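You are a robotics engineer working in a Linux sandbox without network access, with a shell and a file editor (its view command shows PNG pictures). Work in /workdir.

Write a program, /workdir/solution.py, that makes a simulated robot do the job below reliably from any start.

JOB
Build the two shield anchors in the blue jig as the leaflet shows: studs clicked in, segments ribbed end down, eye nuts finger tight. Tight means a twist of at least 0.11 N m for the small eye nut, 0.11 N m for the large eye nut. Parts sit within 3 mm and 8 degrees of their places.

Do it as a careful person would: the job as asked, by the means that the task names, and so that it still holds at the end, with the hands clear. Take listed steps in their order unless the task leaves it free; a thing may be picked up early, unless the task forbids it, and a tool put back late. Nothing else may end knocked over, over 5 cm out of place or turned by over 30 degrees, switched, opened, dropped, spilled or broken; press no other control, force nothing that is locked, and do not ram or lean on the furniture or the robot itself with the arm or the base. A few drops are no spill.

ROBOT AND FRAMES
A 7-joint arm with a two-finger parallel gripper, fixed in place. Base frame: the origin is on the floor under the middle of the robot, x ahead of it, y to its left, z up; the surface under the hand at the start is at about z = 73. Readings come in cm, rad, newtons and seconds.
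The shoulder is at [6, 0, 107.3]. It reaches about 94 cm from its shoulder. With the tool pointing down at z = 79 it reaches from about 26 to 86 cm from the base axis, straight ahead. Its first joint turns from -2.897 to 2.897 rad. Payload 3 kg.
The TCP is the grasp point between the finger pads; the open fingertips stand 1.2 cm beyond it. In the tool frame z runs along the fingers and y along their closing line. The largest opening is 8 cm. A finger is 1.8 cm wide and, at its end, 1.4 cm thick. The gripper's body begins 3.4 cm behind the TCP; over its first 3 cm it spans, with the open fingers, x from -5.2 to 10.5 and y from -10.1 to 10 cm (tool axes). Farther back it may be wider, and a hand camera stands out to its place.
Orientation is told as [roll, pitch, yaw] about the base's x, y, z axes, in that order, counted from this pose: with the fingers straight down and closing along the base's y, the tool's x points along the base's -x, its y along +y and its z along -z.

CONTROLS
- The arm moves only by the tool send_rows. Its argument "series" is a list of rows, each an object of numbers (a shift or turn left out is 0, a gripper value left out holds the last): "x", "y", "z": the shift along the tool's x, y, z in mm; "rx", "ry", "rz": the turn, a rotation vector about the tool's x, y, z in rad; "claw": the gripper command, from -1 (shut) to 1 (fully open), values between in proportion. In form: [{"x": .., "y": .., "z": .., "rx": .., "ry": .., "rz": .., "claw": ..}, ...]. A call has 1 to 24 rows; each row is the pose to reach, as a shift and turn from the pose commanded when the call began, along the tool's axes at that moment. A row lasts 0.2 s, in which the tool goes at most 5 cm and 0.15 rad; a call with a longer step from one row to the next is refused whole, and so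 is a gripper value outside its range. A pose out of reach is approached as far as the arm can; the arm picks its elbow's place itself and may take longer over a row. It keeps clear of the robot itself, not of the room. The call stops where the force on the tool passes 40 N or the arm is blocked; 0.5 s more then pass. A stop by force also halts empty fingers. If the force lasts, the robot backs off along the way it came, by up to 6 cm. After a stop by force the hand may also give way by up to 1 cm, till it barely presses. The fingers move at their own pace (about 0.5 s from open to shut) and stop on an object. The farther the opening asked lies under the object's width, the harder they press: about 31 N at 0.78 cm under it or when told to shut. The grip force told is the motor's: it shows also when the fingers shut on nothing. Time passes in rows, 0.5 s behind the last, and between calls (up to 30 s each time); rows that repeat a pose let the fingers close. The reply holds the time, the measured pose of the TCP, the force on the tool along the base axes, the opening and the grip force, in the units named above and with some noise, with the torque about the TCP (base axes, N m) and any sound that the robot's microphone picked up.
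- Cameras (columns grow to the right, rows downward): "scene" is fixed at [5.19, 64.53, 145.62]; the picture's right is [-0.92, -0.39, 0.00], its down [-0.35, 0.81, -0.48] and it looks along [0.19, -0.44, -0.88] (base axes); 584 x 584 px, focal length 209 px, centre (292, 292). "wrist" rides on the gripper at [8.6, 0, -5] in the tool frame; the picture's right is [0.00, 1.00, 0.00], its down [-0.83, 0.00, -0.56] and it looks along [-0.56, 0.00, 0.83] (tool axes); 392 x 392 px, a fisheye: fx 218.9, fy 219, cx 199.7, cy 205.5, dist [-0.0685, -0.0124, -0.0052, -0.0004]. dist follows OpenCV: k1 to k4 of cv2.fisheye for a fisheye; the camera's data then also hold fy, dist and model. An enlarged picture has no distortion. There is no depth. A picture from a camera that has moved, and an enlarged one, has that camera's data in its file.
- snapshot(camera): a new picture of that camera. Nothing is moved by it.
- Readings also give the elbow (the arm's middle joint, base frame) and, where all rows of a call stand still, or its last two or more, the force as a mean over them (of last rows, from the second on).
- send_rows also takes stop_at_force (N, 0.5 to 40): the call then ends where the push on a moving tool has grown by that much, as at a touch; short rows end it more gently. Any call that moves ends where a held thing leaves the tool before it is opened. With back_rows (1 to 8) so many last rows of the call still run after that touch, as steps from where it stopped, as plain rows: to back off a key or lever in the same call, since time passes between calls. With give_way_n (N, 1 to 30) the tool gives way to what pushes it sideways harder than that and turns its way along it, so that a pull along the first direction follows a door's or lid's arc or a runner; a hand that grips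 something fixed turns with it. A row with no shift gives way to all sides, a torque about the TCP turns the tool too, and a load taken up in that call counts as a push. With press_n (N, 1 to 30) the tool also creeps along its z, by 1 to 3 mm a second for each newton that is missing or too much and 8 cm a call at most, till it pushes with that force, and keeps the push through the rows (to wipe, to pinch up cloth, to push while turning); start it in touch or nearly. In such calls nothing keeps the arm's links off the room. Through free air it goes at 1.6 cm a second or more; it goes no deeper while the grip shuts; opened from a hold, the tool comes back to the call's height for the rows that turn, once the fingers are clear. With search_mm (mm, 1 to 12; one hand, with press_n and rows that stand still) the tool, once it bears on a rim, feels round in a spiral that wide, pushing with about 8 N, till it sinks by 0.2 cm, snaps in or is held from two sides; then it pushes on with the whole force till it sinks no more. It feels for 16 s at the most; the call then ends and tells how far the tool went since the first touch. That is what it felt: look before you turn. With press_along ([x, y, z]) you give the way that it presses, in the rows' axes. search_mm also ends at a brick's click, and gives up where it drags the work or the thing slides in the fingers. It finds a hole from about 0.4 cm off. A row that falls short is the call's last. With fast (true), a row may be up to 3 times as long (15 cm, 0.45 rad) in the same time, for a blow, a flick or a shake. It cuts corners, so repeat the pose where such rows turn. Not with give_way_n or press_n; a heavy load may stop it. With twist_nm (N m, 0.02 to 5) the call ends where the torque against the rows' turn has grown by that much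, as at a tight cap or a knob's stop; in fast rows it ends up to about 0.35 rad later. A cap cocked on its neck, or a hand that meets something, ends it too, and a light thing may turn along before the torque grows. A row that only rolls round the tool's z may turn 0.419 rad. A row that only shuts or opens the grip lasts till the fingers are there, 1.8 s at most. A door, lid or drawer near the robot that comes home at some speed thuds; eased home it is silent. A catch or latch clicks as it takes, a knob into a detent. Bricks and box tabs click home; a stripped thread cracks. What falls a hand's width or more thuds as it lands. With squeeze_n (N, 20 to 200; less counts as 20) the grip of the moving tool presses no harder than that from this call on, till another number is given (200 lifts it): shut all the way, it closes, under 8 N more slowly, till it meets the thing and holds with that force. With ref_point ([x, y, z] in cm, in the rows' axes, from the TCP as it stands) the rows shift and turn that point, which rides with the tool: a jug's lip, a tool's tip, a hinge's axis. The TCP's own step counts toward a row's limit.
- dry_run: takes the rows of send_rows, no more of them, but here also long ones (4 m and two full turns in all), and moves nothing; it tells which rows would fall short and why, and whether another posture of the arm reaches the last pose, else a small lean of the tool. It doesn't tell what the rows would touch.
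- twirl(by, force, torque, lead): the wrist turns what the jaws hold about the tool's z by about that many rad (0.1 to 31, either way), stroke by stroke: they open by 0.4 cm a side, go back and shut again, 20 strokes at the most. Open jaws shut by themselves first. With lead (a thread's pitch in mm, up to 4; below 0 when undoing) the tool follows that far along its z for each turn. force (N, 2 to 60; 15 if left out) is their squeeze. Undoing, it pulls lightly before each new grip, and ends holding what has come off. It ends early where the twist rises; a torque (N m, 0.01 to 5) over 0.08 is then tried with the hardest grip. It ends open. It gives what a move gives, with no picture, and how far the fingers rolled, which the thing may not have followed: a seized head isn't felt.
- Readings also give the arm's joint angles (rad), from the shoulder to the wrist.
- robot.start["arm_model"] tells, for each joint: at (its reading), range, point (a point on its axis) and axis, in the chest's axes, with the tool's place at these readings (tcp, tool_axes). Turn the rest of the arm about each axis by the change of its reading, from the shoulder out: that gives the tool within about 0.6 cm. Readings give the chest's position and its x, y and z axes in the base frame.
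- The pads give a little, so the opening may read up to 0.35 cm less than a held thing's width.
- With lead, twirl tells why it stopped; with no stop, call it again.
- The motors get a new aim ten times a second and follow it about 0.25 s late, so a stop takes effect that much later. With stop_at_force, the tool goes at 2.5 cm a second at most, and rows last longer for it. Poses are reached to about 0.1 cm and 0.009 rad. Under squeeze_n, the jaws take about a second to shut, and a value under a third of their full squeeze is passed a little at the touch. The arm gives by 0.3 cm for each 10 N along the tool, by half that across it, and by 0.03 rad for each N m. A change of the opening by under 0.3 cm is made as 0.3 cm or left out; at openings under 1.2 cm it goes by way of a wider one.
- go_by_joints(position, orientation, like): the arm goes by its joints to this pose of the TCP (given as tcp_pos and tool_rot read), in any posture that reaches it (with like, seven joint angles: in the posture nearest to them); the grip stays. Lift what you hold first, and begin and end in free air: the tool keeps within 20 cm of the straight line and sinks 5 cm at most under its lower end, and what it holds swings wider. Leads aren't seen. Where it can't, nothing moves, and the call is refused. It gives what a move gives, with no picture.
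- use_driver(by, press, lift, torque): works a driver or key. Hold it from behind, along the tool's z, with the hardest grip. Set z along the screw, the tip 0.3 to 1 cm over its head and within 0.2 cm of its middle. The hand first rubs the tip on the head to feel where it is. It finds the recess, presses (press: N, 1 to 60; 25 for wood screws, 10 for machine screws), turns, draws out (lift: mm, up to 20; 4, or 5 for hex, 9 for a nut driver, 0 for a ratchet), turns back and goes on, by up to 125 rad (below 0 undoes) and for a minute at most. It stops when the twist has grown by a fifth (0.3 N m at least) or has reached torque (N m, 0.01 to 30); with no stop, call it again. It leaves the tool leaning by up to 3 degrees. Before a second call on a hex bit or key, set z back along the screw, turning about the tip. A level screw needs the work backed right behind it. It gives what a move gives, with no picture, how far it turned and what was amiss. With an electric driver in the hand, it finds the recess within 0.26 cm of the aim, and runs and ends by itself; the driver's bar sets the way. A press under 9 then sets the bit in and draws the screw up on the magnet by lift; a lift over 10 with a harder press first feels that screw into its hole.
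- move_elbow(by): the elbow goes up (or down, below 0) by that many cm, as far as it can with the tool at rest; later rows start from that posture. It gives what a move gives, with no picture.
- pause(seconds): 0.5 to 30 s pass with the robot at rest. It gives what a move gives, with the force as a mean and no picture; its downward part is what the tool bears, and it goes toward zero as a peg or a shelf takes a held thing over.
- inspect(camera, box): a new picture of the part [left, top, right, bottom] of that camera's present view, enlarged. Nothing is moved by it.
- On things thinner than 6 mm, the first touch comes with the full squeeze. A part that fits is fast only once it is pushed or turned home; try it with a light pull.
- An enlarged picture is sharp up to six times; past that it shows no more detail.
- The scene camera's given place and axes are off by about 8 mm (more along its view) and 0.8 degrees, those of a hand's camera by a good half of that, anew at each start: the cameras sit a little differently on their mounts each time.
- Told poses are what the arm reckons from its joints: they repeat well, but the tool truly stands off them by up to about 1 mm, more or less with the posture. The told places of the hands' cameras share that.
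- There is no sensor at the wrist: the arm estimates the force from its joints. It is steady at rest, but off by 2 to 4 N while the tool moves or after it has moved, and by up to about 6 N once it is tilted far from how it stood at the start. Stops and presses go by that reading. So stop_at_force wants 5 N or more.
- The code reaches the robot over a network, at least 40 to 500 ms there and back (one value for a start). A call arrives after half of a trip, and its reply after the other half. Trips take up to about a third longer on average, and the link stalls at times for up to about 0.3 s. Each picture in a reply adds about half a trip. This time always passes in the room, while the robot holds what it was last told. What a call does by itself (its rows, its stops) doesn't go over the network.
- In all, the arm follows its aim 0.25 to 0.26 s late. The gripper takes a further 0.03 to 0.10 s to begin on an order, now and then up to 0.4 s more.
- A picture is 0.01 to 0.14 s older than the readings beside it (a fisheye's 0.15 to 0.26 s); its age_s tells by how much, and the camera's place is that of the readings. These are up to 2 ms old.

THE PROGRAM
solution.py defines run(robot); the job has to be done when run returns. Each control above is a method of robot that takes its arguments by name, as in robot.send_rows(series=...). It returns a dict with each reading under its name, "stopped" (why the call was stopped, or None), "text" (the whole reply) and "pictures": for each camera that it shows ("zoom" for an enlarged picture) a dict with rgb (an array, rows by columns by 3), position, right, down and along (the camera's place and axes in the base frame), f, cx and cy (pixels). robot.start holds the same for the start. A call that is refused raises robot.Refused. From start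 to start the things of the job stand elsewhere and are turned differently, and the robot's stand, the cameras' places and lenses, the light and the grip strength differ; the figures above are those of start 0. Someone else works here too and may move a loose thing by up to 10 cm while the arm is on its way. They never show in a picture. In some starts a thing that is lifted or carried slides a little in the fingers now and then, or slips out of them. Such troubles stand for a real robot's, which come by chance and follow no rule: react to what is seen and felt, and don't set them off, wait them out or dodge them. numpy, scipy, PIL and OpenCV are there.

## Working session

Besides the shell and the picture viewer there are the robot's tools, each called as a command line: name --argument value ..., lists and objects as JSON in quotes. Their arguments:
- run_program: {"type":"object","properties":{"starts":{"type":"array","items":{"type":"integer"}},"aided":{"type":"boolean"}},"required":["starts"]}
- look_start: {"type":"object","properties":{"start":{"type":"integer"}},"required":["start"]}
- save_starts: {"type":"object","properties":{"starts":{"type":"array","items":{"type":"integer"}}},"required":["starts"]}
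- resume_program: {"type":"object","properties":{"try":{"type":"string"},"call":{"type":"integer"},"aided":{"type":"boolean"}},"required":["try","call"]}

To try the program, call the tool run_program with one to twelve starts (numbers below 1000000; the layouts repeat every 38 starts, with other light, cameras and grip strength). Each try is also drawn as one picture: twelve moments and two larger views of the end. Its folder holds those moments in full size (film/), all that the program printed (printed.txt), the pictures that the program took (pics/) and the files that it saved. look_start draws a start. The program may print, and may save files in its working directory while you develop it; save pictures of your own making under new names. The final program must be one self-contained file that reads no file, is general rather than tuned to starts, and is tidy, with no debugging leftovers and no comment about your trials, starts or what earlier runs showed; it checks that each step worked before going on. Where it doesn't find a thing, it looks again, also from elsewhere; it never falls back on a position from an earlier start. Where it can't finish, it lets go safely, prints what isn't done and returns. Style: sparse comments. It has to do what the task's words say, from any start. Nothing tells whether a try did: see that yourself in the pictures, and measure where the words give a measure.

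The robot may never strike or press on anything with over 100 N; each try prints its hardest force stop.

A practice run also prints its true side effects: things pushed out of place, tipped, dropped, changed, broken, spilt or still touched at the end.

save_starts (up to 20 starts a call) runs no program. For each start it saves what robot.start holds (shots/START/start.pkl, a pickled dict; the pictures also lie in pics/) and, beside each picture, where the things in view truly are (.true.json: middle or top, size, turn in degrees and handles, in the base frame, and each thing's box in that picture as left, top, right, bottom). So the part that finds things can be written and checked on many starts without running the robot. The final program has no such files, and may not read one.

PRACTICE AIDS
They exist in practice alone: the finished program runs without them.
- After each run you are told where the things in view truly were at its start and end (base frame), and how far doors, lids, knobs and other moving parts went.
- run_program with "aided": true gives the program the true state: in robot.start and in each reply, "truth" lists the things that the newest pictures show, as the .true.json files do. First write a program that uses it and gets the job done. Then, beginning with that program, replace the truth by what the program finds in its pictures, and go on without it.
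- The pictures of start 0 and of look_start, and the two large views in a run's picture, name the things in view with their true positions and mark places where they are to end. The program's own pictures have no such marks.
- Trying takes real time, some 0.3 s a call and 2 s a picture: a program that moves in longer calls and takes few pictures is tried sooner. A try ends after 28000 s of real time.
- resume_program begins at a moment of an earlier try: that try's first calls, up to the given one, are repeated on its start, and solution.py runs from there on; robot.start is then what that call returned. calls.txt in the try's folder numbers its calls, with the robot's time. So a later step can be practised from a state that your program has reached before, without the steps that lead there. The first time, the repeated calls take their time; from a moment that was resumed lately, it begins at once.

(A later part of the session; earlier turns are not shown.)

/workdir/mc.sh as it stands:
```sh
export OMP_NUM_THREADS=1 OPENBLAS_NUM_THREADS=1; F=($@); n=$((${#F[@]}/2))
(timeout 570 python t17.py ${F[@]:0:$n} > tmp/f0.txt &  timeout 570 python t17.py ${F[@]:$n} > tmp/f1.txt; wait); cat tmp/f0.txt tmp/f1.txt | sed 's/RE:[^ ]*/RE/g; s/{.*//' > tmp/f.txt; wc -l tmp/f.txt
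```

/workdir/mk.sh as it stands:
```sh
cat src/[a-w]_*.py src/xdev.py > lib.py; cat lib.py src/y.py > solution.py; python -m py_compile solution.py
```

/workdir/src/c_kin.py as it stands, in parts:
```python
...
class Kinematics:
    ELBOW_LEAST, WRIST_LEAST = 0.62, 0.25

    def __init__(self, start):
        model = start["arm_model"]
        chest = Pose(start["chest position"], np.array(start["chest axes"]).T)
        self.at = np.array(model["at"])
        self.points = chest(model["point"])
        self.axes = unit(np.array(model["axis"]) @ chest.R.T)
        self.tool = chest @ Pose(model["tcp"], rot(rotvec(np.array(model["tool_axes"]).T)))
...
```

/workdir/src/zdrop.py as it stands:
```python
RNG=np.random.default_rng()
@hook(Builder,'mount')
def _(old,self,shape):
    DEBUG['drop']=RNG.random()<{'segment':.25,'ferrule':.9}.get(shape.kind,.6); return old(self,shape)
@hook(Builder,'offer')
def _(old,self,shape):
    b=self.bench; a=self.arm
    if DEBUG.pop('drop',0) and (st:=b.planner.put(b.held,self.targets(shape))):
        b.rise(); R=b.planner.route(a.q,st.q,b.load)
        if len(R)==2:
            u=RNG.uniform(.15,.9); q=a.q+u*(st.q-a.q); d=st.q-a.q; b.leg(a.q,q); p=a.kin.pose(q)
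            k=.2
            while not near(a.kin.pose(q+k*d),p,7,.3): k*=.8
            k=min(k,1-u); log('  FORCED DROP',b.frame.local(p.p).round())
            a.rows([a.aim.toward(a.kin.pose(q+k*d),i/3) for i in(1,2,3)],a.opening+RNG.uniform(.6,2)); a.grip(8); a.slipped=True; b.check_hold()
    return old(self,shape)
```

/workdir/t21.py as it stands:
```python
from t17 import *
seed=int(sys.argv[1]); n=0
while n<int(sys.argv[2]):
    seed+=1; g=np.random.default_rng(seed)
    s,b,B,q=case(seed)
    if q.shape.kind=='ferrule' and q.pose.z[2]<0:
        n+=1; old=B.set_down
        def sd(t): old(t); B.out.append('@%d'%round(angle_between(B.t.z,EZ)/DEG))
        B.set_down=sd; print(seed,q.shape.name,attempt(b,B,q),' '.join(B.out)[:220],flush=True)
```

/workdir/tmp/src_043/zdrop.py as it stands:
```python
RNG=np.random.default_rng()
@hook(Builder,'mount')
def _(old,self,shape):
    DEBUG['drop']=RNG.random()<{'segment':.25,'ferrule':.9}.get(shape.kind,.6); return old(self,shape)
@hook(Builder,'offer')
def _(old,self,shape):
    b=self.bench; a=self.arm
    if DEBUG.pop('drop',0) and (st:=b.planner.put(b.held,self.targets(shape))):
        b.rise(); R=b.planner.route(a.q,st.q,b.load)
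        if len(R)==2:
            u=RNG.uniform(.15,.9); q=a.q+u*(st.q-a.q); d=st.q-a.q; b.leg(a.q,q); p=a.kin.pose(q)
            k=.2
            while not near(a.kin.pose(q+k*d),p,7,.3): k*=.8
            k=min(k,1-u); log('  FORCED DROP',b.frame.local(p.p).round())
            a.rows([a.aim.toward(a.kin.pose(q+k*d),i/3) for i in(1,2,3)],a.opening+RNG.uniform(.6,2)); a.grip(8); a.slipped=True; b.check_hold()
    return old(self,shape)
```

```bash
cd /workdir && export OMP_NUM_THREADS=1 OPENBLAS_NUM_THREADS=1 && (timeout 560 python t20.py 0 3 6 15 20 25 30 33 > tmp/o0.txt 2>&1 & timeout 560 python t21.py 1 30 > tmp/o1.txt 2>&1; wait); cat tmp/o0.txt tmp/o1.txt | sed 's/RE:\([a-zA-Z]*\)[^ ]*/RE\1/g' | cut -c1-260
```

```text
0 bad [] none [[53.0, 20.0], [51.0, 34.0], [50.0, 13.0], [28.0, 34.0], [56.0, 29.0], [56.0, 31.0]]
3 bad [] none [[33.0, 29.0], [57.0, 12.0]]
6 bad [] none []
15 bad [] none [[-35.0, 34.0]]
20 bad [] none [[-35.0, 33.0], [-32.0, 29.0]]
25 bad [] none [[21.0, 33.0], [53.0, 24.0], [56.0, 23.0]]
30 bad [] none [[57.0, 31.0]]
33 bad [] none [[51.0, 27.0]]
7 small ferrule True REsfer @180 REsfer @180 REsfer @180 REsfer @180 REsfer @180 REsfer @94
15 large ferrule True RELfer @180 RELfer @180 RELfer @94
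37 large ferrule True RELfer @180 RELfer @94
43 small ferrule True SHOVE0t[-0. -4.] REseye @106 REsfer @94
57 small ferrule True REsfer @180 REsfer @180 REsfer @94
75 large ferrule True REseye @106 RELfer @180 RELfer @180 RELfer @180 RELfer @180 RELfer @180 RELfer @180 RE
80 large ferrule True RELfer @94
96 large ferrule True RELfer @180 RELfer @180 RELfer @180 RELfer @94
105 small ferrule True REsfer @94
107 small ferrule True REsfer @180 REsfer @180 REsfer @180 REsfer @180 REsfer @180 REsfer @94 REsfer 
121 small ferrule True REsfer @180 REsfer @94
131 small ferrule True REsfer @180 REsfer @180 REsfer @94
140 small ferrule True REsfer @180 REsfer @180 REsfer @180 REsfer @180 REsfer @180 REsfer @180 REsfer @1
192 small ferrule True REsfer @180 REsfer @94
200 small ferrule True REsfer @180 REsfer @94
213 small ferrule True REsfer @180 REsfer @94
226 large ferrule True RELfer @180 RELfer @180 RELfer @180 RELfer @94
248 small ferrule True REswas @0 REsfer @94
278 large ferrule True RELfer @180 RELfer @94
283 large ferrule True SHOVE8t[-0. -4.] RELfer @180 RELfer @94
288 large ferrule True RELfer @94
292 large ferrule True RELfer @94
293 large ferrule True RELfer @180 RELfer @180 RELfer @180 RELfer @94
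299 large ferrule True RELfer @94
300 small ferrule True REsfer @180 REsfer @94
305 large ferrule True SHOVE0t[-0. -4.] RELfer @94
307 small ferrule True REsfer @180 REsfer @180 REsfer @94
321 small ferrule True REsfer @180 REsfer @180 REsfer @180 REsfer @180 REsfer @180 REsfer @180 REsfer @18
327 small ferrule False REswas @0 DRAG:sfer1.9[-1. -3.  0.] REsfer @180 REsfer @180 REsfer @180 REsfer @180 REsfer @180 REsfe
332 large ferrule True RELfer @180 RELfer @180 RELfer @180 RELfer @180 RELfer @94
```

```bash
cd /workdir && bash mc.sh $(cat tmp/fails.txt); cut -c1-170 tmp/f.txt | grep '!!' | head -30; wc -w tmp/fails.txt
```

```text
48 tmp/f.txt
48 tmp/fails.txt
```

```bash
cd /workdir && cat t21.py; export OMP_NUM_THREADS=1 OPENBLAS_NUM_THREADS=1; sed 's/^from t\([0-9]*\) import \*/from t\1 import *\nKinematics.WRIST_LEAST=-.47/' t21.py > tmp/t21b.py; timeout 560 python tmp/t21b.py 1 30 2>&1 | sed 's/RE:\([a-zA-Z]*\)[^ ]*/RE\1/g; s/RE.fer //g' | cut -c1-160; sed -n '1p;6p;29p' tmp/o1.txt
```

```text
from t17 import *
seed=int(sys.argv[1]); n=0
while n<int(sys.argv[2]):
    seed+=1; g=np.random.default_rng(seed)
    s,b,B,q=case(seed)
    if q.shape.kind=='ferrule' and q.pose.z[2]<0:
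        n+=1; old=B.set_down
        def sd(t): old(t); B.out.append('@%d'%round(angle_between(B.t.z,EZ)/DEG))
        B.set_down=sd; print(seed,q.shape.name,attempt(b,B,q),' '.join(B.out)[:220],flush=True)
7 small ferrule True @180 @180 @180 @94
15 large ferrule True @180 @180 @94
37 large ferrule True @180 @94
43 small ferrule True SHOVE8[-3. -6.] @94
57 small ferrule True @180 @180 @94
75 large ferrule True @180 @94
80 large ferrule True @94
96 large ferrule True @180 @180 @180 @180 @94
105 small ferrule True @94
107 small ferrule True @180 @180 @180 @180 @180 @94 
121 small ferrule True @180 @180 @94
131 small ferrule True @94
140 small ferrule True @180 @180 @180 @180 @180 @94
192 small ferrule True @180 @180 @94
200 small ferrule True @180 @180 @94
213 small ferrule True @180 @94
226 large ferrule True @180 @180 @180 @180 @94
248 small ferrule True REswas @0 @94
278 large ferrule True @180 @94
283 large ferrule True SHOVE8t[ 3. -6.] @180 @94
288 large ferrule True @94
292 large ferrule True @94
293 large ferrule True @180 @180 @180 @94
299 large ferrule True @94
300 small ferrule True @94
305 large ferrule True SHOVE8[-3. -6.] @94
307 small ferrule True @180 @180 @94
321 small ferrule True @180 @180 @180 @180 @180 @180 @18
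327 small ferrule True REswas @0 DRAG:sfer1.9[-1. -3.  0.] @94
332 large ferrule True @180 @180 @94
7 small ferrule True RE:sfer0.4[-29.5,,6.,,2.1] @180 RE:sfer0.0[-9.5,14.,,1.2] @180 RE:sfer0.1[30.5,-5.,,2.1] @180 RE:sfer0.1[11.5,13.,,1.2] @180 RE:sfer0.0[-23.5,-1.,,2.1] @180 RE:sfer1.3[-33.1,-12.2,,2.9] @94
75 large ferrule True RE:seye1.9[-26.5,-8.,,2.9] @106 RE:Lfer1.7[42.5,7.,,1.2] @180 RE:Lfer0.0[27.5,12.,,1.2] @180 RE:Lfer0.0[36.5,14.,,1.2] @180 RE:Lfer0.0[13.5,13.,,1.2] @180 RE:Lfer0.1[45.5,-5.,,1.2] @180 RE:Lfer0.1[-9.5,13.,,1.2] @180 RE:
327 small ferrule False RE:swas0.3[28.5,13.,-0.,] @0 DRAG:sfer1.9[-1. -3.  0.] RE:sfer1.7[-27.5,-11.,,2.1] @180 RE:sfer0.4[-29.5,13.,,1.2] @180 RE:sfer0.0[-28.5,,6.,,1.2] @180 RE:sfer0.0[13.5,11.,,1.2] @180 RE:sfer0.0[-9.5,13.,,1.2] @180 RE:sfe
```

```bash
cd /workdir && export OMP_NUM_THREADS=1 OPENBLAS_NUM_THREADS=1; sed -i 's/= 0.62, 0.25/= 0.62, -0.05/' src/c_kin.py; ./mk.sh;  timeout 560 python t21.py 1 30 2>&1 | sed 's/RE:\([a-zA-Z]*\)[^ ]*/RE\1/g; s/RE.fer //g' | cut -c1-160; cat t17.py
```

```text
7 small ferrule True @180 @180 @180 @94
15 large ferrule True @180 @180 @94
37 large ferrule True @180 @94
43 small ferrule True SHOVE8[-3. -6.] @94
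57 small ferrule True @180 @180 @94
75 large ferrule True @180 @180 @94
80 large ferrule True @94
96 large ferrule True @180 @180 @180 @94
105 small ferrule True @94
107 small ferrule True @180 @180 @180 @180 @180 @94 
121 small ferrule True @180 @94
131 small ferrule True @94
140 small ferrule True @180 @180 @180 @180 @180 @94
192 small ferrule True @180 @94
200 small ferrule True @180 @94
213 small ferrule True @180 @94
226 large ferrule True @180 @180 @180 @94
248 small ferrule True REswas @0 @94
278 large ferrule True @180 @94
283 large ferrule True SHOVE8t[ 3. -6.] @180 @94
288 large ferrule True @94
292 large ferrule True @94
293 large ferrule True @180 @180 @180 @94
299 large ferrule True @94
300 small ferrule True @94
305 large ferrule True SHOVE8[-3. -6.] @94
307 small ferrule True @180 @180 @94
321 small ferrule True @180 @180 @180 @180 @180 @180 @18
327 small ferrule True REswas @0 DRAG:sfer1.9[-1. -3.  0.] @94
332 large ferrule True @180 @180 @94
from t9 import *
ORDER=[(k,z) for k in PARTS[0] for z in (0,1) for _ in range(3 if k=='segment' else 1)]
def case(seed):
    g=np.random.default_rng(seed)
    while True:
        s=int(g.integers(38))
        if s in (16,18,20,25): continue
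        J,T,kin,fixed=world(s)
        if len(fixed)==5 and len(T)==16: break
    fixed[-1]=Body(LEAFLET,J@Pose((g.uniform(-8,8),g.uniform(19,24),.7),rot(g.uniform(-9,9)*DEG*EZ)@rot(60*DEG*EX)))
    a=A(); a.kin=kin; b=Bench(a); b.frame=J; b.fixed=fixed; b.loose=T; B=Dry(b); B.out=[]
    n=int(g.integers(16))
    for i,(k,z) in enumerate(ORDER[:n+1]):
        S=PARTS[z][k]; c=[p for p in b.loose if p.shape is S]; p=c[g.integers(len(c))]; b.loose.remove(p)
        if i<n: b.built.append(Body(S,B.free_seats(S)[g.integers(len(B.free_seats(S)))]))
    while True:
        u=min(1,g.uniform(.1,1.5)); at=p.middle+u*(seats(J,S)[0].p-p.middle)+g.normal(0,7,3); l=J.local(at)
        if not(-42<l[0]<55 and -23<l[1] and fixed[-1].pose.local(at*[1,1,0]+73*EZ)[2]>0): continue
        tilt,roll={'stud':[(92.5,0)],'segment':[(90,90),(88,-90)],'band':[(0,0)],'washer':[(0,0)],'ferrule':[(0,0),(180,0)],'eye nut':[(106,0)]}[k][-int(g.integers(2))]
        q=Body(S,resting(S,rot(g.uniform(0,7)*EZ)@rot(tilt*DEG*EX)@rot(roll*DEG*EZ)).shifted(ground(fixed,at[None])[0]))
        if min(o.distance(q.points+.15*EZ).min() for o in b.bodies)>0: break
    b.loose.append(q); return s,b,B,q
def attempt(b,B,q):
    B.scout.complete=lambda:0; B.recover=lambda e:e.args[0]=='shoved' or (_ for _ in ()).throw(Stuck(e.args[0]))
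    try:
        for _ in range(len([p for p in b.loose if p.shape is q.shape])): B.mount(q.shape)
    except Stuck as e: return False
    return True
if __name__=='__main__':
    seeds=range(int(sys.argv[2]),int(sys.argv[3])) if sys.argv[1]=='r' else map(int,sys.argv[1:]); ims=[]
    for seed in seeds:
        s,b,B,q=case(seed); t=time.time(); im=top(b,q,seed); ok=attempt(b,B,q)
        if not ok: b.loose.append(q); ims.append(im)
        print(seed,'ok' if ok else 'FAIL',s,q.shape.name,b.frame.local(q.middle).round(),round(time.time()-t),' '.join(B.out)[:150], '' if ok else why(b,q),flush=True)
    if ims and sys.argv[1]!='r': show(ims,5)
```

```bash
cd /workdir && ./mk.sh && cat src/zdrop.py >> solution.py && df -h /workdir | tail -1 && du -sh runs && cat sumlog.py odd.sh
```

```text
/dev/vda        252G  6.4G   75G   8% /
4.9G	runs
import sys,re,glob
for r in sys.argv[1:]:
    print('==',r); out=''
    for l in open(f'runs/{r}/log.txt'):
        if not l.startswith('['): continue
        n,l=l.rstrip().split('] ',1); l=l.strip(); w=l.split()
        if w[0]=='pick': m=re.match(r'pick (\w)\w+ (\w{3}).*?\[(.*?)\] cost (\S+) open (\S+) low (\d) lean (\d+)',l); out+=f"\n{n[1:]} {m[1]}{m[2]} c{m[4]} l{m[7]}"
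        elif w[0]=='review': out+=' r'+w[1].lstrip('0.')
        elif w[0]=='held': out+=' h'+w[2][2:]+('!' if re.search(r'\] \[.*?(\d\d|[4-9])\..*?\]',l.split('err')[0]) else '')
        elif w[0] in('lower','press'): out+=f' {w[0][0].upper()}{w[1]}'
        elif w[0]=='confirm': out+=f' C{w[1][0]}{w[2][2:]}'
        elif w[0]=='roll': out+=f' t{w[1]}'+('s' if 'stopped' in l else '')
        elif w[0]=='sunk': out+=f' S{w[1][0]}{w[2]}'
        elif w[0] in('nut','fixed','gauge'): pass
        elif w[0]=='collect:': out+=' <'+l[9:].split(' cpu')[0]+l.split('wrong')[1][:150]+'>'
        else: out+=' '+l[:80]
    print(out)
python sumlog.py "$@" | cut -c1-${W:-330} | grep -v -E "^[0-9]* [sl]... c[0-9.]* l[0-9]* r[0-9]* r[0-9]* r[0-9]* h[0-9]* (SETDOWN )?h[0-9]* h[0-9]* [-LPhST0-9. ]*(CT[0-9]*[ ts0-9.]*)?$" | grep -v "^ <missing \[\] \[\]>$"
```

run_program --starts '[153,154,156,159,160,162,165,168,170,174,176,178]' --aided true

```text
start 153: the program ran to its end; ended at 1789 s after 1308 calls; force stops 0; side effects: none; picture: runs/044_start153/film.png
truly, at the start (base frame, cm): small shield segment middle [33.7, 67.1, 77.6], turned -42.0 degrees; small shield segment middle [37.4, 63.8, 77.6], turned -42.0 degrees; small shield segment middle [41.1, 60.4, 77.6], turned -42.0 degrees; small spring band middle [21.5, 42.5, 73.5], turned 40.0 degrees; small shield ferrule middle [36.8, 43.8, 74.5], turned 50.0 degrees; small shield washer middle [39.8, 50.7, 74.8], turned -42.0 degrees; large shield segment middle [62.4, 37.2, 77.3], turned -64.0 degrees; large shield segment middle [66.8, 12.7, 78.2], turned -23.0 degrees; large shield segment middle [72.2, 13.4, 78.2], turned -29.0 degrees; large spring band middle [46.3, 14.7, 73.5],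 turned -170.0 degrees; large shield ferrule middle [48.3, 22.7, 73.6], turned 40.0 degrees; large shield washer middle [73.1, 3.6, 74.8], turned -29.0 degrees; small cone stud middle [45.5, 56.4, 79.3], turned -42.0 degrees; small eye nut middle [42.9, 29.1, 74.2], turned 138.0 degrees; large cone stud middle [77.4, 10.4, 80.1], turned -29.0 degrees; large eye nut middle [66.5, -6.5, 75.0], turned 29.0 degrees
truly, at the end (base frame, cm): small shield segment middle [44.3, 38.5, 79.7], turned 75.0 degrees; small spring band middle [45.3, 38.2, 80.2], turned 58.0 degrees; small shield washer middle [45.3, 38.2, 83.7], turned -31.0 degrees; large shield segment middle [54.7, 27.8, 80.3], turned -165.0 degrees; large shield segment middle [53.3, 29.3, 80.3], turned 75.0 degrees; large spring band middle [54.4, 29.0, 80.2], turned -150.0 degrees; large shield ferrule middle [54.5, 29.0, 84.2], turned 11.0 degrees; large shield washer middle [54.4, 29.0, 84.9], turned -8.0 degrees; small eye nut middle [45.2, 38.2, 86.9], turned -99.0 degrees; large cone stud middle [54.4, 29.0, 80.6], turned -14.0 degrees; large eye nut middle [54.4, 29.0, 88.8], turned 38.0 degrees; shield anchor leaflet middle [65.7, 61.3, 86.3], turned -43.0 degrees
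the small stud slipped out
the small stud has moved
the small segment slipped out
the large segment slipped out
the small band slipped out
the small ferrule slipped out
the large washer slipped out
Both anchors are built and tight.
real 1294 cpu 91 MB 304

start 154: the program ran to its end; ended at 1779 s after 1350 calls; force stops 1, the hardest at 64 N; side effects: none; picture: runs/044_start154/film.png
truly, at the start (base frame, cm): small shield segment middle [35.1, 58.2, 77.6], turned -41.0 degrees; small shield segment middle [38.9, 54.9, 77.6], turned -41.0 degrees; small shield segment middle [42.6, 51.6, 77.6], turned -41.0 degrees; small spring band middle [47.0, 59.3, 73.5], turned 79.0 degrees; small shield ferrule middle [66.2, 42.5, 73.6], turned -167.0 degrees; small shield washer middle [41.4, 41.9, 74.8], turned -41.0 degrees; large shield segment middle [56.5, 20.9, 77.3], turned 83.0 degrees; large shield segment middle [60.3, 3.6, 77.3], turned -136.0 degrees; large shield segment middle [90.1, -3.6, 77.3], turned 3.0 degrees; large spring band middle [70.3, 18.7, 74.4], turned 111.0 degrees; large shield ferrule middle [71.4, 36.1, 73.6], turned 132.0 degrees; large shield washer middle [82.3, 6.5, 74.8], turned -57.0 degrees; small cone stud middle [47.1, 47.6, 79.3], turned -41.0 degrees; small eye nut middle [58.2, 50.0, 74.2], turned -69.0 degrees; large cone stud middle [89.3, 10.5, 80.1], turned -57.0 degrees; large eye nut middle [73.9, -8.0, 74.5], turned 150.0 degrees
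truly, at the end (base frame, cm): small shield segment middle [54.9, 34.9, 79.7], turned 75.0 degrees; small shield segment middle [56.1, 33.7, 79.7], turned -165.0 degrees; small spring band middle [55.9, 34.7, 80.2], turned 95.0 degrees; small shield washer middle [55.9, 34.7, 83.7], turned -60.0 degrees; large shield segment middle [65.4, 24.3, 80.3], turned -166.0 degrees; large shield segment middle [63.9, 25.8, 80.3], turned 76.0 degrees; large spring band middle [65.1, 25.5, 80.2], turned 27.0 degrees; large shield ferrule middle [65.1, 25.5, 84.2], turned -130.0 degrees; large shield washer middle [65.1, 25.5, 84.9], turned -152.0 degrees; small eye nut middle [55.9, 34.6, 86.9], turned -113.0 degrees; large eye nut middle [65.1, 25.5, 88.8], turned 28.0 degrees; large shield parts board middle [78.6, 12.2, 74.3], turned -56.0 degrees; shield anchor leaflet middle [79.9, 54.6, 86.3], turned -48.0 degrees
the small stud slipped out
the small segment slipped out
the small segment slipped out
the small band slipped out
the small ferrule slipped out
the large ferrule slipped out
the large washer slipped out
the large washer wasn't gripped
the large washer has moved
Both anchors are built and tight.
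real 1301 cpu 97 MB 305

start 156: the program ran to its end; ended at 4450 s after 2395 calls; force stops 0; side effects: none; picture: runs/044_start156/film.png
truly, at the start (base frame, cm): small shield segment middle [23.2, 65.0, 77.6], turned -43.0 degrees; small shield segment middle [26.8, 61.5, 77.6], turned -43.0 degrees; small shield segment middle [30.4, 58.1, 77.6], turned -43.0 degrees; small spring band middle [35.8, 67.7, 73.5], turned -144.0 degrees; small shield ferrule middle [47.0, 56.4, 73.6], turned 36.0 degrees; small shield washer middle [28.9, 48.4, 74.8], turned -43.0 degrees; large shield segment middle [40.4, 37.3, 77.3], turned 152.0 degrees; large shield segment middle [54.0, 7.5, 77.3], turned -144.0 degrees; large shield segment middle [86.1, 24.6, 77.3], turned -27.0 degrees; large spring band middle [63.0, 41.1, 73.5], turned -167.0 degrees; large shield ferrule middle [43.8, 24.8, 73.6], turned 164.0 degrees; large shield washer middle [71.8, 13.1, 74.8], turned -45.0 degrees; small cone stud middle [34.7, 53.9, 79.3], turned -43.0 degrees; small eye nut middle [25.2, 37.3, 74.7], turned -23.0 degrees; large cone stud middle [77.8, 18.4, 80.1], turned -45.0 degrees; large eye nut middle [59.8, 17.4, 75.4], turned 62.0 degrees
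truly, at the end (base frame, cm): small shield segment middle [23.1, 65.0, 77.6], turned -43.0 degrees; small shield segment middle [26.8, 61.5, 77.6], turned -43.0 degrees; small shield segment middle [30.5, 58.1, 77.6], turned -44.0 degrees; small spring band middle [35.8, 67.7, 73.5], turned -144.0 degrees; small shield ferrule middle [49.1, 57.1, 73.6], turned 15.0 degrees; small shield washer middle [28.9, 48.4, 74.8], turned -43.0 degrees; large shield segment middle [40.4, 37.3, 77.3], turned 152.0 degrees; large shield segment middle [54.0, 7.5, 77.3], turned -144.0 degrees; large shield segment middle [86.1, 24.6, 77.3], turned -27.0 degrees; large spring band middle [63.0, 41.1, 73.5], turned -167.0 degrees; large shield ferrule middle [43.8, 24.8, 73.6], turned 164.0 degrees; large shield washer middle [71.8, 13.1, 74.8], turned -45.0 degrees; small cone stud middle [43.0, 90.2, 74.0], turned -49.0 degrees; small eye nut middle [25.2, 37.3, 74.7], turned -23.0 degrees; large cone stud middle [77.8, 18.4, 80.1], turned -45.0 degrees; large eye nut middle [59.8, 17.4, 75.4], turned 62.0 degrees
the small stud slipped out
the small stud can't be gripped where it lies
the small stud can't be gripped where it lies
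the small stud can't be gripped where it lies
the small stud can't be gripped where it lies
the small stud can't be gripped where it lies
the small stud can't be gripped where it lies
the small stud can't be gripped where it lies
the small stud can't be gripped where it lies
the small stud has moved
Stopped: a small stud wasn't found.
Not done: small stud not fitted; large stud not fitted; small segment not fitted; small segment not fitted; small segment not fitted; small washer not fitted; large eye nut not fitted; large segment not fitted; large washer not fitted; large segment not fitted; large segment not fitted; large band not fitted; small band not fitted; small ferrule not fitted; small eye nut not fitted; large ferrule not fitted; small eye nut not tight; large eye nut not tight
real 3679 cpu 1197 MB 416

start 159: the program ran to its end; ended at 3004 s after 2118 calls; force stops 0; side effects: none; picture: runs/044_start159/film.png
truly, at the start (base frame, cm): small shield segment middle [27.5, 65.9, 77.6], turned -41.0 degrees; small shield segment middle [31.3, 62.7, 77.6], turned -41.0 degrees; small shield segment middle [35.1, 59.4, 77.6], turned -41.0 degrees; small spring band middle [25.9, 29.9, 73.5], turned 104.0 degrees; small shield ferrule middle [39.4, 34.2, 73.6], turned 54.0 degrees; small shield washer middle [34.0, 49.7, 74.8], turned -41.0 degrees; large shield segment middle [61.3, 43.0, 77.3], turned -170.0 degrees; large shield segment middle [64.9, 5.3, 78.2], turned 9.0 degrees; large shield segment middle [83.8, 2.2, 73.6], turned -21.0 degrees; large spring band middle [77.5, 22.9, 73.5], turned 61.0 degrees; large shield ferrule middle [46.8, 21.4, 73.6], turned -6.0 degrees; large shield washer middle [71.8, 6.0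, 74.8], turned -45.0 degrees; small cone stud middle [39.6, 55.4, 79.3], turned -41.0 degrees; small eye nut middle [36.8, 26.5, 74.2], turned 86.0 degrees; large cone stud middle [77.8, 11.3, 80.1], turned -45.0 degrees; large eye nut middle [61.8, -6.8, 74.5], turned 11.0 degrees
truly, at the end (base frame, cm): small shield segment middle [44.3, 38.5, 79.7], turned 75.0 degrees; small shield segment middle [45.5, 37.1, 79.7], turned -165.0 degrees; small spring band middle [45.3, 38.2, 80.2], turned 32.0 degrees; small shield ferrule middle [65.1, 11.3, 74.5], turned 84.0 degrees; small shield washer middle [33.5, 49.7, 75.0], turned -58.0 degrees; large shield segment middle [53.0, 29.4, 80.3], turned 75.0 degrees; large shield segment middle [55.4, 30.0, 80.3], turned -45.0 degrees; large shield segment middle [54.8, 27.6, 80.3], turned -165.0 degrees; large shield ferrule middle [46.8, 21.4, 73.6], turned -6.0 degrees; large shield washer middle [71.8, 6.0, 74.8], turned -45.0 degrees; small cone stud middle [45.3, 38.2, 79.8], turned -56.0 degrees; small eye nut middle [36.8, 26.5, 74.2], turned 86.0 degrees; large cone stud middle [54.4, 29.0, 80.6], turned -29.0 degrees; large eye nut middle [61.8, -6.8, 74.5], turned 11.0 degrees; shield anchor leaflet middle [69.9, 54.1, 86.3], turned -47.0 degrees; large shield parts board middle [66.8, 11.0, 74.3], turned -45.0 degrees
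the small stud slipped out
the small segment slipped out
the large segment slipped out
the large segment had to be shoved
the small band slipped out
the large band slipped out
the large band has moved
the large band has moved
Stopped: a large band wasn't found.
Not done: large band not fitted; large washer not fitted; large eye nut not fitted; small eye nut not fitted; large ferrule not fitted; small washer not fitted; small ferrule not fitted; small eye nut not tight; large eye nut not tight
real 2151 cpu 373 MB 331

start 160: the program ran to its end; ended at 3066 s after 2238 calls; force stops 0; side effects: none; picture: runs/044_start160/film.png
truly, at the start (base frame, cm): small shield segment middle [14.0, 69.3, 77.6], turned -47.0 degrees; small spring band middle [31.9, 65.6, 73.5], turned -86.0 degrees; small shield ferrule middle [45.2, 59.3, 73.6], turned 154.0 degrees; small shield washer middle [11.9, 59.7, 74.8], turned -47.0 degrees; large shield segment middle [25.5, 69.0, 77.3], turned 2.0 degrees; large shield segment middle [43.8, 29.7, 78.2], turned -13.0 degrees; large shield segment middle [55.6, 13.4, 73.6], turned 67.0 degrees; large spring band middle [57.8, 44.8, 73.5], turned 64.0 degrees; large shield ferrule middle [24.1, 42.0, 73.6], turned 102.0 degrees; large shield washer middle [46.9, 21.8, 74.8], turned -63.0 degrees; small cone stud middle [18.0, 64.8, 79.3], turned -47.0 degrees; small eye nut middle [16.7, 44.6, 74.2], turned 60.0 degrees; large cone stud middle [54.3, 24.9, 80.1], turned -63.0 degrees; large eye nut middle [77.6, 36.1, 74.5], turned 132.0 degrees; large shield parts board middle [43.8, 28.1, 74.3], turned -63.0 degrees; shield anchor leaflet middle [51.6, 75.7, 86.3], turned -51.0 degrees
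truly, at the end (base frame, cm): small shield segment middle [27.8, 54.9, 79.7], turned -165.0 degrees; small spring band middle [27.6, 55.9, 80.2], turned 171.0 degrees; small shield washer middle [27.5, 55.9, 83.7], turned -60.0 degrees; large shield segment middle [35.6, 47.0, 80.3], turned 76.0 degrees; large shield segment middle [37.1, 45.5, 80.3], turned -165.0 degrees; large spring band middle [36.8, 46.7, 80.2], turned 127.0 degrees; large shield ferrule middle [36.8, 46.8, 84.2], turned -37.0 degrees; large shield washer middle [36.8, 46.7, 84.9], turned -41.0 degrees; small cone stud middle [27.6, 55.9, 79.8], turned -41.0 degrees; small eye nut middle [27.6, 55.9, 86.9], turned -159.0 degrees; large cone stud middle [36.8, 46.7, 80.6], turned -29.0 degrees; large eye nut middle [36.8, 46.7, 88.8], turned 68.0 degrees; small shield parts board middle [7.0, 64.8, 74.3], turned -47.0 degrees; shield anchor leaflet middle [52.1, 76.1, 86.3], turned -50.0 degrees; large shield parts board middle [43.8, 28.0, 74.3], turned -63.0 degrees
truly, parts that move: desk fan speed dial turns from 0 (shut) to 120 (open) degrees: 0 at the start, 0 to 0 on the way, 0 at the end
the small stud slipped out
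the small segment slipped out
the small segment had to be shoved
the small segment had to be shoved
the small segment slipped out
the small segment slipped out
the small segment had to be shoved
the large segment slipped out
the small band has moved
the small band slipped out
the small ferrule slipped out
the small ferrule slipped out
the large ferrule slipped out
Both anchors are built and tight.
real 2551 cpu 483 MB 347

start 162: the program ran to its end; ended at 3282 s after 1981 calls; force stops 0; side effects: none; picture: runs/044_start162/film.png
truly, at the start (base frame, cm): small shield segment middle [34.0, 63.8, 77.6], turned -24.0 degrees; small shield segment middle [38.6, 61.7, 77.6], turned -24.0 degrees; small shield segment middle [43.2, 59.7, 77.6], turned -24.0 degrees; small spring band middle [27.3, 35.7, 73.5], turned -74.0 degrees; small shield ferrule middle [59.6, 44.1, 73.6], turned 66.0 degrees; small shield washer middle [44.9, 50.1, 74.8], turned -24.0 degrees; large shield segment middle [55.4, 16.9, 77.3], turned -91.0 degrees; large shield segment middle [74.2, 27.5, 77.3], turned 56.0 degrees; large shield segment middle [77.3, 12.4, 78.2], turned -49.0 degrees; large spring band middle [72.3, 33.4, 73.5], turned -4.0 degrees; large shield ferrule middle [59.9, 1.1, 74.1], turned 115.0 degrees; large shield washer middle [74.9, 2.9, 74.8], turned -49.0 degrees; small cone stud middle [48.6, 57.2, 79.3], turned -24.0 degrees; small eye nut middle [40.3, 24.4, 74.2], turned -102.0 degrees; large cone stud middle [81.2, 7.8, 80.1], turned -49.0 degrees; large eye nut middle [89.3, 23.9, 74.5], turned -19.0 degrees
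truly, at the end (base frame, cm): small shield segment middle [53.0, 38.9, 79.7], turned -45.0 degrees; small shield segment middle [52.6, 37.2, 79.7], turned -165.0 degrees; small shield segment middle [51.2, 38.5, 79.7], turned 76.0 degrees; small spring band middle [27.3, 35.7, 73.5], turned -74.0 degrees; small shield ferrule middle [35.4, 48.2, 74.5], turned 111.0 degrees; small shield washer middle [45.0, 50.3, 74.8], turned -21.0 degrees; large shield segment middle [62.5, 30.1, 80.3], turned -45.0 degrees; large shield segment middle [61.8, 27.6, 80.3], turned -166.0 degrees; large shield segment middle [36.1, 34.7, 77.3], turned 0.0 degrees; large spring band middle [72.3, 33.4, 73.5], turned -4.0 degrees; large shield ferrule middle [59.9, 1.1, 74.1], turned 115.0 degrees; large shield washer middle [74.8, 2.9, 74.8], turned -49.0 degrees; small cone stud middle [52.3, 38.2, 79.8], turned 71.0 degrees; small eye nut middle [40.3, 24.4, 74.2], turned -102.0 degrees; large cone stud middle [61.5, 29.0, 80.6], turned -29.0 degrees; large eye nut middle [89.3, 23.9, 74.5], turned -19.0 degrees
the small stud slipped out
the small segment slipped out
the small segment had to be shoved
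the large segment slipped out
the large segment slipped out
the large segment had to be shoved
the large segment had to be shoved
the large segment had to be shoved
the large segment had to be shoved
Stopped: the large segment couldn't be fitted.
Not done: large washer not fitted; small washer not fitted; large eye nut not fitted; small eye nut not fitted; large ferrule not fitted; large band not fitted; small band not fitted; small ferrule not fitted; large segment not fitted; small eye nut not tight; large eye nut not tight
real 2948 cpu 1053 MB 383

start 165: the program ran to its end; ended at 3430 s after 2206 calls; force stops 0; side effects: none; picture: runs/044_start165/film.png
truly, at the start (base frame, cm): small shield segment middle [63.2, 29.1, 77.6], turned -90.0 degrees; small shield segment middle [63.2, 24.1, 77.6], turned -90.0 degrees; small shield segment middle [63.2, 19.1, 77.6], turned -90.0 degrees; small spring band middle [38.0, -4.7, 73.5], turned -170.0 degrees; small shield ferrule middle [39.7, 4.7, 73.6], turned -37.0 degrees; small shield washer middle [55.1, 13.6, 74.8], turned -90.0 degrees; large shield segment middle [62.7, -11.0, 77.3], turned -159.0 degrees; large shield segment middle [63.1, -16.9, 77.3], turned 151.0 degrees; large shield segment middle [62.7, -20.8, 77.3], turned 177.0 degrees; large spring band middle [34.0, -38.8, 73.5], turned -145.0 degrees; large shield ferrule middle [41.0, -21.3, 74.1], turned -12.0 degrees; large shield washer middle [50.0, -41.5, 74.8], turned -90.0 degrees; small cone stud middle [63.1, 13.1, 79.3], turned -90.0 degrees; small eye nut middle [47.0, 14.4, 75.1], turned 58.0 degrees; large cone stud middle [58.0, -42.0, 80.1], turned -90.0 degrees; large eye nut middle [56.3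, -55.5, 74.5], turned 61.0 degrees
truly, at the end (base frame, cm): small shield segment middle [53.5, -0.9, 79.7], turned 150.0 degrees; small shield segment middle [53.5, 0.9, 79.7], turned 30.0 degrees; small spring band middle [54.0, 0.1, 80.2], turned -122.0 degrees; small shield washer middle [54.1, 0.0, 83.7], turned -62.0 degrees; large shield segment middle [53.4, -12.0, 80.3], turned 30.0 degrees; large shield segment middle [53.4, -14.0, 80.3], turned 150.0 degrees; large spring band middle [54.0, -13.0, 80.2], turned -103.0 degrees; large shield ferrule middle [54.1, -13.0, 84.2], turned -175.0 degrees; large shield washer middle [54.0, -13.0, 84.9], turned -47.0 degrees; small cone stud middle [54.0, 0.0, 79.8], turned 116.0 degrees; small eye nut middle [54.0, 0.0, 86.9], turned 152.0 degrees; large cone stud middle [54.0, -13.0, 80.6], turned -60.0 degrees; large eye nut middle [54.0, -13.0, 88.8], turned 23.0 degrees; shield anchor leaflet middle [78.8, -0.3, 86.3], turned -88.0 degrees; large shield parts board middle [50.1, -35.3, 74.3], turned -90.0 degrees
the small stud slipped out
the small segment slipped out
the small segment had to be shoved
the small segment had to be shoved
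the small segment had to be shoved
the small segment had to be shoved
the small segment had to be shoved
the small segment had to be shoved
the small segment had to be shoved
the small segment had to be shoved
the small segment had to be shoved
the small segment has moved
the large segment slipped out
the large segment had to be shoved
the large segment slipped out
the large band slipped out
the small ferrule slipped out
the large ferrule slipped out
the small washer slipped out
the small washer wasn't gripped
the large washer slipped out
the large washer had to be shoved
Both anchors are built and tight.
real 2499 cpu 388 MB 300

start 168: the program ran to its end; ended at 3195 s after 1994 calls; force stops 0; side effects: sh stud large was dropped, not set down; sh seg large2 was dropped, not set down; sh seg small2 was dropped, not set down; sh stud small was dropped, not set down; picture: runs/044_start168/film.png
truly, at the start (base frame, cm): small shield segment middle [30.2, 72.9, 77.6], turned -46.0 degrees; small shield segment middle [33.7, 69.3, 77.6], turned -46.0 degrees; small shield segment middle [37.2, 65.7, 77.6], turned -46.0 degrees; small spring band middle [11.9, 51.9, 73.5], turned 161.0 degrees; small shield ferrule middle [41.4, 51.0, 74.0], turned -76.0 degrees; small shield washer middle [35.3, 56.1, 74.8], turned -46.0 degrees; large shield segment middle [63.2, 41.1, 77.3], turned 43.0 degrees; large shield segment middle [79.7, 34.6, 77.3], turned -53.0 degrees; large shield segment middle [72.4, 4.9, 77.3], turned 128.0 degrees; large spring band middle [60.5, 13.2, 74.4], turned 28.0 degrees; large shield ferrule middle [47.9, 32.1, 73.6], turned 156.0 degrees; large shield washer middle [71.8, 13.1, 74.8], turned -45.0 degrees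; small cone stud middle [41.4, 61.4, 79.3], turned -46.0 degrees; small eye nut middle [39.9, 39.6, 74.2], turned 95.0 degrees; large cone stud middle [77.8, 18.4, 80.1], turned -45.0 degrees; large eye nut middle [81.5, 25.2, 74.5], turned 120.0 degrees
truly, at the end (base frame, cm): small shield segment middle [44.3, 45.5, 79.7], turned 75.0 degrees; small shield segment middle [45.5, 44.3, 79.7], turned -165.0 degrees; small spring band middle [45.3, 45.3, 80.2], turned -178.0 degrees; small shield washer middle [45.2, 45.3, 83.7], turned -59.0 degrees; large shield segment middle [54.8, 34.9, 80.3], turned -166.0 degrees; large shield segment middle [53.3, 36.4, 80.3], turned 75.0 degrees; large spring band middle [54.4, 36.0, 80.2], turned 53.0 degrees; large shield ferrule middle [54.5, 36.1, 84.2], turned -58.0 degrees; large shield washer middle [54.4, 36.1, 84.9], turned -31.0 degrees; small eye nut middle [45.2, 45.3, 86.9], turned -97.0 degrees; large cone stud middle [54.4, 36.1, 80.6], turned -58.0 degrees; large eye nut middle [54.4, 36.1, 88.8], turned 42.0 degrees; shield anchor leaflet middle [66.4, 64.2, 86.3], turned -54.0 degrees; large shield parts board middle [66.8, 18.0, 74.3], turned -45.0 degrees
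the small stud slipped out
the large stud slipped out
the large stud had to be shoved
the large stud had to be shoved
the large stud had to be shoved
the large stud had to be shoved
the large stud had to be shoved
the small segment slipped out
the large segment slipped out
the large segment has moved
the large segment had to be shoved
the large band slipped out
the small ferrule slipped out
the large ferrule slipped out
the large ferrule has moved
Both anchors are built and tight.
real 2059 cpu 168 MB 313

start 170: the program ran to its end; ended at 2432 s after 1784 calls; force stops 0; side effects: none; picture: runs/044_start170/film.png
truly, at the start (base frame, cm): small shield segment middle [37.6, 80.8, 77.6], turned -51.0 degrees; small shield segment middle [40.8, 76.9, 77.6], turned -51.0 degrees; small shield segment middle [44.0, 73.1, 77.6], turned -51.0 degrees; small spring band middle [25.9, 57.6, 73.5], turned 142.0 degrees; small shield ferrule middle [30.2, 48.9, 73.6], turned 140.0 degrees; small shield washer middle [41.2, 63.7, 74.8], turned -51.0 degrees; large shield segment middle [47.9, 35.1, 73.6], turned 21.0 degrees; large shield segment middle [54.5, 29.4, 73.6], turned -149.0 degrees; large shield segment middle [84.5, 36.2, 77.3], turned -177.0 degrees; large spring band middle [77.6, 33.8, 73.5], turned 100.0 degrees; large shield ferrule middle [69.0, 37.4, 73.6], turned -32.0 degrees; large shield washer middle [71.0, 12.7, 74.8], turned -40.0 degrees; small cone stud middle [47.7, 68.4, 79.3], turned -51.0 degrees; small eye nut middle [44.0, 42.4, 74.2], turned 76.0 degrees; large cone stud middle [76.5, 18.6, 80.1], turned -40.0 degrees; large eye nut middle [67.3, 6.0, 75.4], turned -166.0 degrees
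truly, at the end (base frame, cm): small shield segment middle [49.0, 47.8, 79.7], turned -165.0 degrees; small spring band middle [48.8, 48.8, 80.2], turned 117.0 degrees; small shield washer middle [48.8, 48.8, 83.7], turned -59.0 degrees; large shield segment middle [58.3, 38.4, 80.3], turned -165.0 degrees; large shield segment middle [58.9, 40.5, 80.3], turned -45.0 degrees; large shield segment middle [56.8, 39.9, 80.3], turned 75.0 degrees; large spring band middle [58.0, 39.6, 80.2], turned 117.0 degrees; large shield ferrule middle [58.0, 39.6, 84.2], turned -59.0 degrees; large shield washer middle [58.0, 39.6, 84.9], turned 35.0 degrees; small cone stud middle [48.8, 48.8, 79.8], turned -61.0 degrees; small eye nut middle [48.8, 48.8, 86.9], turned -159.0 degrees; large eye nut middle [58.0, 39.6, 88.8], turned 23.0 degrees; shield anchor leaflet middle [78.8, 62.9, 86.3], turned -41.0 degrees; large shield parts board middle [65.6, 17.2, 74.3], turned -40.0 degrees
the small stud slipped out
the large stud slipped out
the small segment slipped out
the small segment had to be shoved
the small segment has moved
the small band slipped out
the small ferrule slipped out
the small washer slipped out
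the large washer slipped out
Both anchors are built and tight.
real 1831 cpu 201 MB 327

start 174: the program ran to its end; ended at 1824 s after 1073 calls; force stops 0; side effects: none; picture: runs/044_start174/film.png
truly, at the start (base frame, cm): small shield segment middle [28.7, 65.0, 77.6], turned -41.0 degrees; small shield segment middle [32.4, 61.7, 77.6], turned -41.0 degrees; small shield segment middle [36.2, 58.4, 77.6], turned -41.0 degrees; small spring band middle [35.0, 30.8, 73.5], turned 70.0 degrees; small shield ferrule middle [47.8, 46.6, 73.6], turned -91.0 degrees; small shield washer middle [35.1, 48.7, 74.8], turned -41.0 degrees; large shield segment middle [57.8, 18.3, 74.2], turned 177.0 degrees; large shield segment middle [70.2, 18.2, 78.2], turned -46.0 degrees; large shield segment middle [73.7, 14.6, 78.2], turned -46.0 degrees; large spring band middle [40.4, 18.5, 73.5], turned 0.0 degrees; large shield ferrule middle [77.6, 32.6, 73.6], turned -147.0 degrees; large shield washer middle [71.7, 5.0, 74.8], turned -46.0 degrees; small cone stud middle [40.7, 54.4, 79.3], turned -41.0 degrees; small eye nut middle [29.8, 38.5, 74.7], turned -43.0 degrees; large cone stud middle [77.8, 10.2, 80.1], turned -46.0 degrees; large eye nut middle [81.6, 3.2, 74.8], turned 63.0 degrees
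truly, at the end (base frame, cm): small shield segment middle [45.5, 37.2, 79.7], turned -165.0 degrees; small spring band middle [45.3, 38.2, 80.2], turned 89.0 degrees; small shield washer middle [45.3, 38.2, 83.7], turned 57.0 degrees; large shield segment middle [54.8, 27.8, 80.3], turned -165.0 degrees; large shield segment middle [53.3, 29.3, 80.3], turned 75.0 degrees; large spring band middle [54.4, 29.0, 80.2], turned -76.0 degrees; large shield ferrule middle [54.5, 29.0, 84.2], turned -148.0 degrees; large shield washer middle [54.5, 29.0, 84.9], turned -97.0 degrees; small eye nut middle [45.3, 38.2, 86.9], turned -94.0 degrees; large cone stud middle [54.4, 29.0, 80.6], turned -29.0 degrees; large eye nut middle [54.4, 29.0, 88.8], turned 56.0 degrees; shield anchor leaflet middle [62.7, 62.3, 86.3], turned -52.0 degrees; large shield parts board middle [66.9, 10.1, 74.3], turned -46.0 degrees
the small band slipped out
the small ferrule slipped out
the small ferrule had to be shoved
the small washer slipped out
the large washer slipped out
Both anchors are built and tight.
real 1241 cpu 80 MB 319

start 176: the program ran to its end; ended at 2827 s after 1648 calls; force stops 0; side effects: sh seg large2 was dropped, not set down; sh stud large was dropped, not set down; sh seg small0 was dropped, not set down; sh seg small2 was dropped, not set down; sh stud small was dropped, not set down; picture: runs/044_start176/film.png
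truly, at the start (base frame, cm): small shield segment middle [34.6, 59.1, 77.6], turned -45.0 degrees; small shield segment middle [38.1, 55.6, 77.6], turned -45.0 degrees; small shield segment middle [41.6, 52.0, 77.6], turned -45.0 degrees; small spring band middle [26.6, 29.7, 73.5], turned 6.0 degrees; small shield ferrule middle [30.9, 49.4, 74.5], turned -73.0 degrees; small shield washer middle [39.7, 42.4, 74.8], turned -45.0 degrees; large shield segment middle [70.7, 24.0, 77.3], turned -67.0 degrees; large shield segment middle [77.9, 30.2, 77.3], turned -82.0 degrees; large shield segment middle [75.1, 3.9, 78.2], turned -55.0 degrees; large spring band middle [63.1, 32.0, 73.5], turned 164.0 degrees; large shield ferrule middle [56.3, 16.1, 73.6], turned 3.0 degrees; large shield washer middle [74.4, -3.9, 74.8], turned -50.0 degrees; small cone stud middle [45.8, 47.7, 79.3], turned -45.0 degrees; small eye nut middle [34.7, 34.9, 75.1], turned 45.0 degrees; large cone stud middle [80.8, 0.9, 80.1], turned -50.0 degrees; large eye nut middle [93.5, 10.4, 74.5], turned 136.0 degrees
truly, at the end (base frame, cm): small shield segment middle [47.8, 34.9, 79.7], turned 76.0 degrees; small spring band middle [48.8, 34.7, 80.2], turned 118.0 degrees; small shield washer middle [48.8, 34.7, 83.7], turned 59.0 degrees; large shield segment middle [58.8, 26.3, 80.3], turned -45.0 degrees; large shield segment middle [58.3, 24.3, 80.3], turned -166.0 degrees; large shield segment middle [56.8, 25.8, 80.3], turned 75.0 degrees; large spring band middle [57.9, 25.5, 80.2], turned 12.0 degrees; large shield ferrule middle [58.0, 25.5, 84.2], turned -1.0 degrees; large shield washer middle [58.0, 25.5, 84.9], turned -76.0 degrees; small eye nut middle [48.8, 34.7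, 86.9], turned -111.0 degrees; large cone stud middle [58.0, 25.5, 80.6], turned 86.0 degrees; large eye nut middle [58.0, 25.5, 88.8], turned 27.0 degrees; shield anchor leaflet middle [65.8, 54.7, 86.3], turned -39.0 degrees; small shield parts board middle [34.8, 47.5, 74.3], turned -45.0 degrees
the small stud slipped out
the large stud slipped out
the small segment slipped out
the small segment slipped out
the large segment slipped out
the small band slipped out
the large band slipped out
the small ferrule slipped out
the large ferrule slipped out
the large ferrule has moved
the small washer slipped out
the small washer slipped out
the large washer slipped out
Both anchors are built and tight.
real 1895 cpu 162 MB 316

start 178: the program ran to its end; ended at 1737 s after 1189 calls; force stops 0; side effects: none; picture: runs/044_start178/film.png
truly, at the start (base frame, cm): small shield segment middle [35.6, 65.8, 77.6], turned -54.0 degrees; small shield segment middle [38.5, 61.7, 77.6], turned -54.0 degrees; small shield segment middle [41.4, 57.7, 77.6], turned -54.0 degrees; small spring band middle [56.1, 49.4, 73.5], turned -172.0 degrees; small shield ferrule middle [44.5, 24.4, 73.6], turned 88.0 degrees; small shield washer middle [38.0, 48.5, 74.8], turned -54.0 degrees; large shield segment middle [64.7, 37.1, 77.3], turned -121.0 degrees; large shield segment middle [66.9, 46.9, 77.3], turned 142.0 degrees; large shield segment middle [85.5, 23.8, 77.3], turned -3.0 degrees; large spring band middle [89.0, 10.7, 73.5], turned -152.0 degrees; large shield ferrule middle [62.7, 11.3, 74.5], turned 117.0 degrees; large shield washer middle [68.7, 8.4, 74.8], turned -56.0 degrees; small cone stud middle [44.8, 52.7, 79.3], turned -54.0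 degrees; small eye nut middle [37.1, 33.7, 74.2], turned 119.0 degrees; large cone stud middle [75.6, 12.5, 80.1], turned -56.0 degrees; large eye nut middle [79.9, 29.9, 74.5], turned 48.0 degrees
truly, at the end (base frame, cm): small spring band middle [48.8, 41.8, 80.2], turned 62.0 degrees; small shield washer middle [48.8, 41.8, 83.7], turned -60.0 degrees; large shield segment middle [58.3, 31.4, 80.3], turned -165.0 degrees; large shield segment middle [56.8, 32.9, 80.3], turned 76.0 degrees; large spring band middle [57.9, 32.5, 80.2], turned 104.0 degrees; large shield ferrule middle [57.9, 32.6, 84.2], turned 114.0 degrees; large shield washer middle [58.0, 32.6, 84.9], turned -30.0 degrees; small eye nut middle [48.8, 41.7, 86.9], turned -93.0 degrees; large eye nut middle [58.0, 32.5, 88.8], turned 25.0 degrees; large shield parts board middle [64.8, 14.2, 74.3], turned -56.0 degrees; small shield parts board middle [33.9, 54.2, 74.3], turned -54.0 degrees
the large stud slipped out
the large segment slipped out
the small band slipped out
the small ferrule slipped out
the small ferrule has moved
the large ferrule slipped out
the large ferrule had to be shoved
Both anchors are built and tight.
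real 1267 cpu 85 MB 306
```

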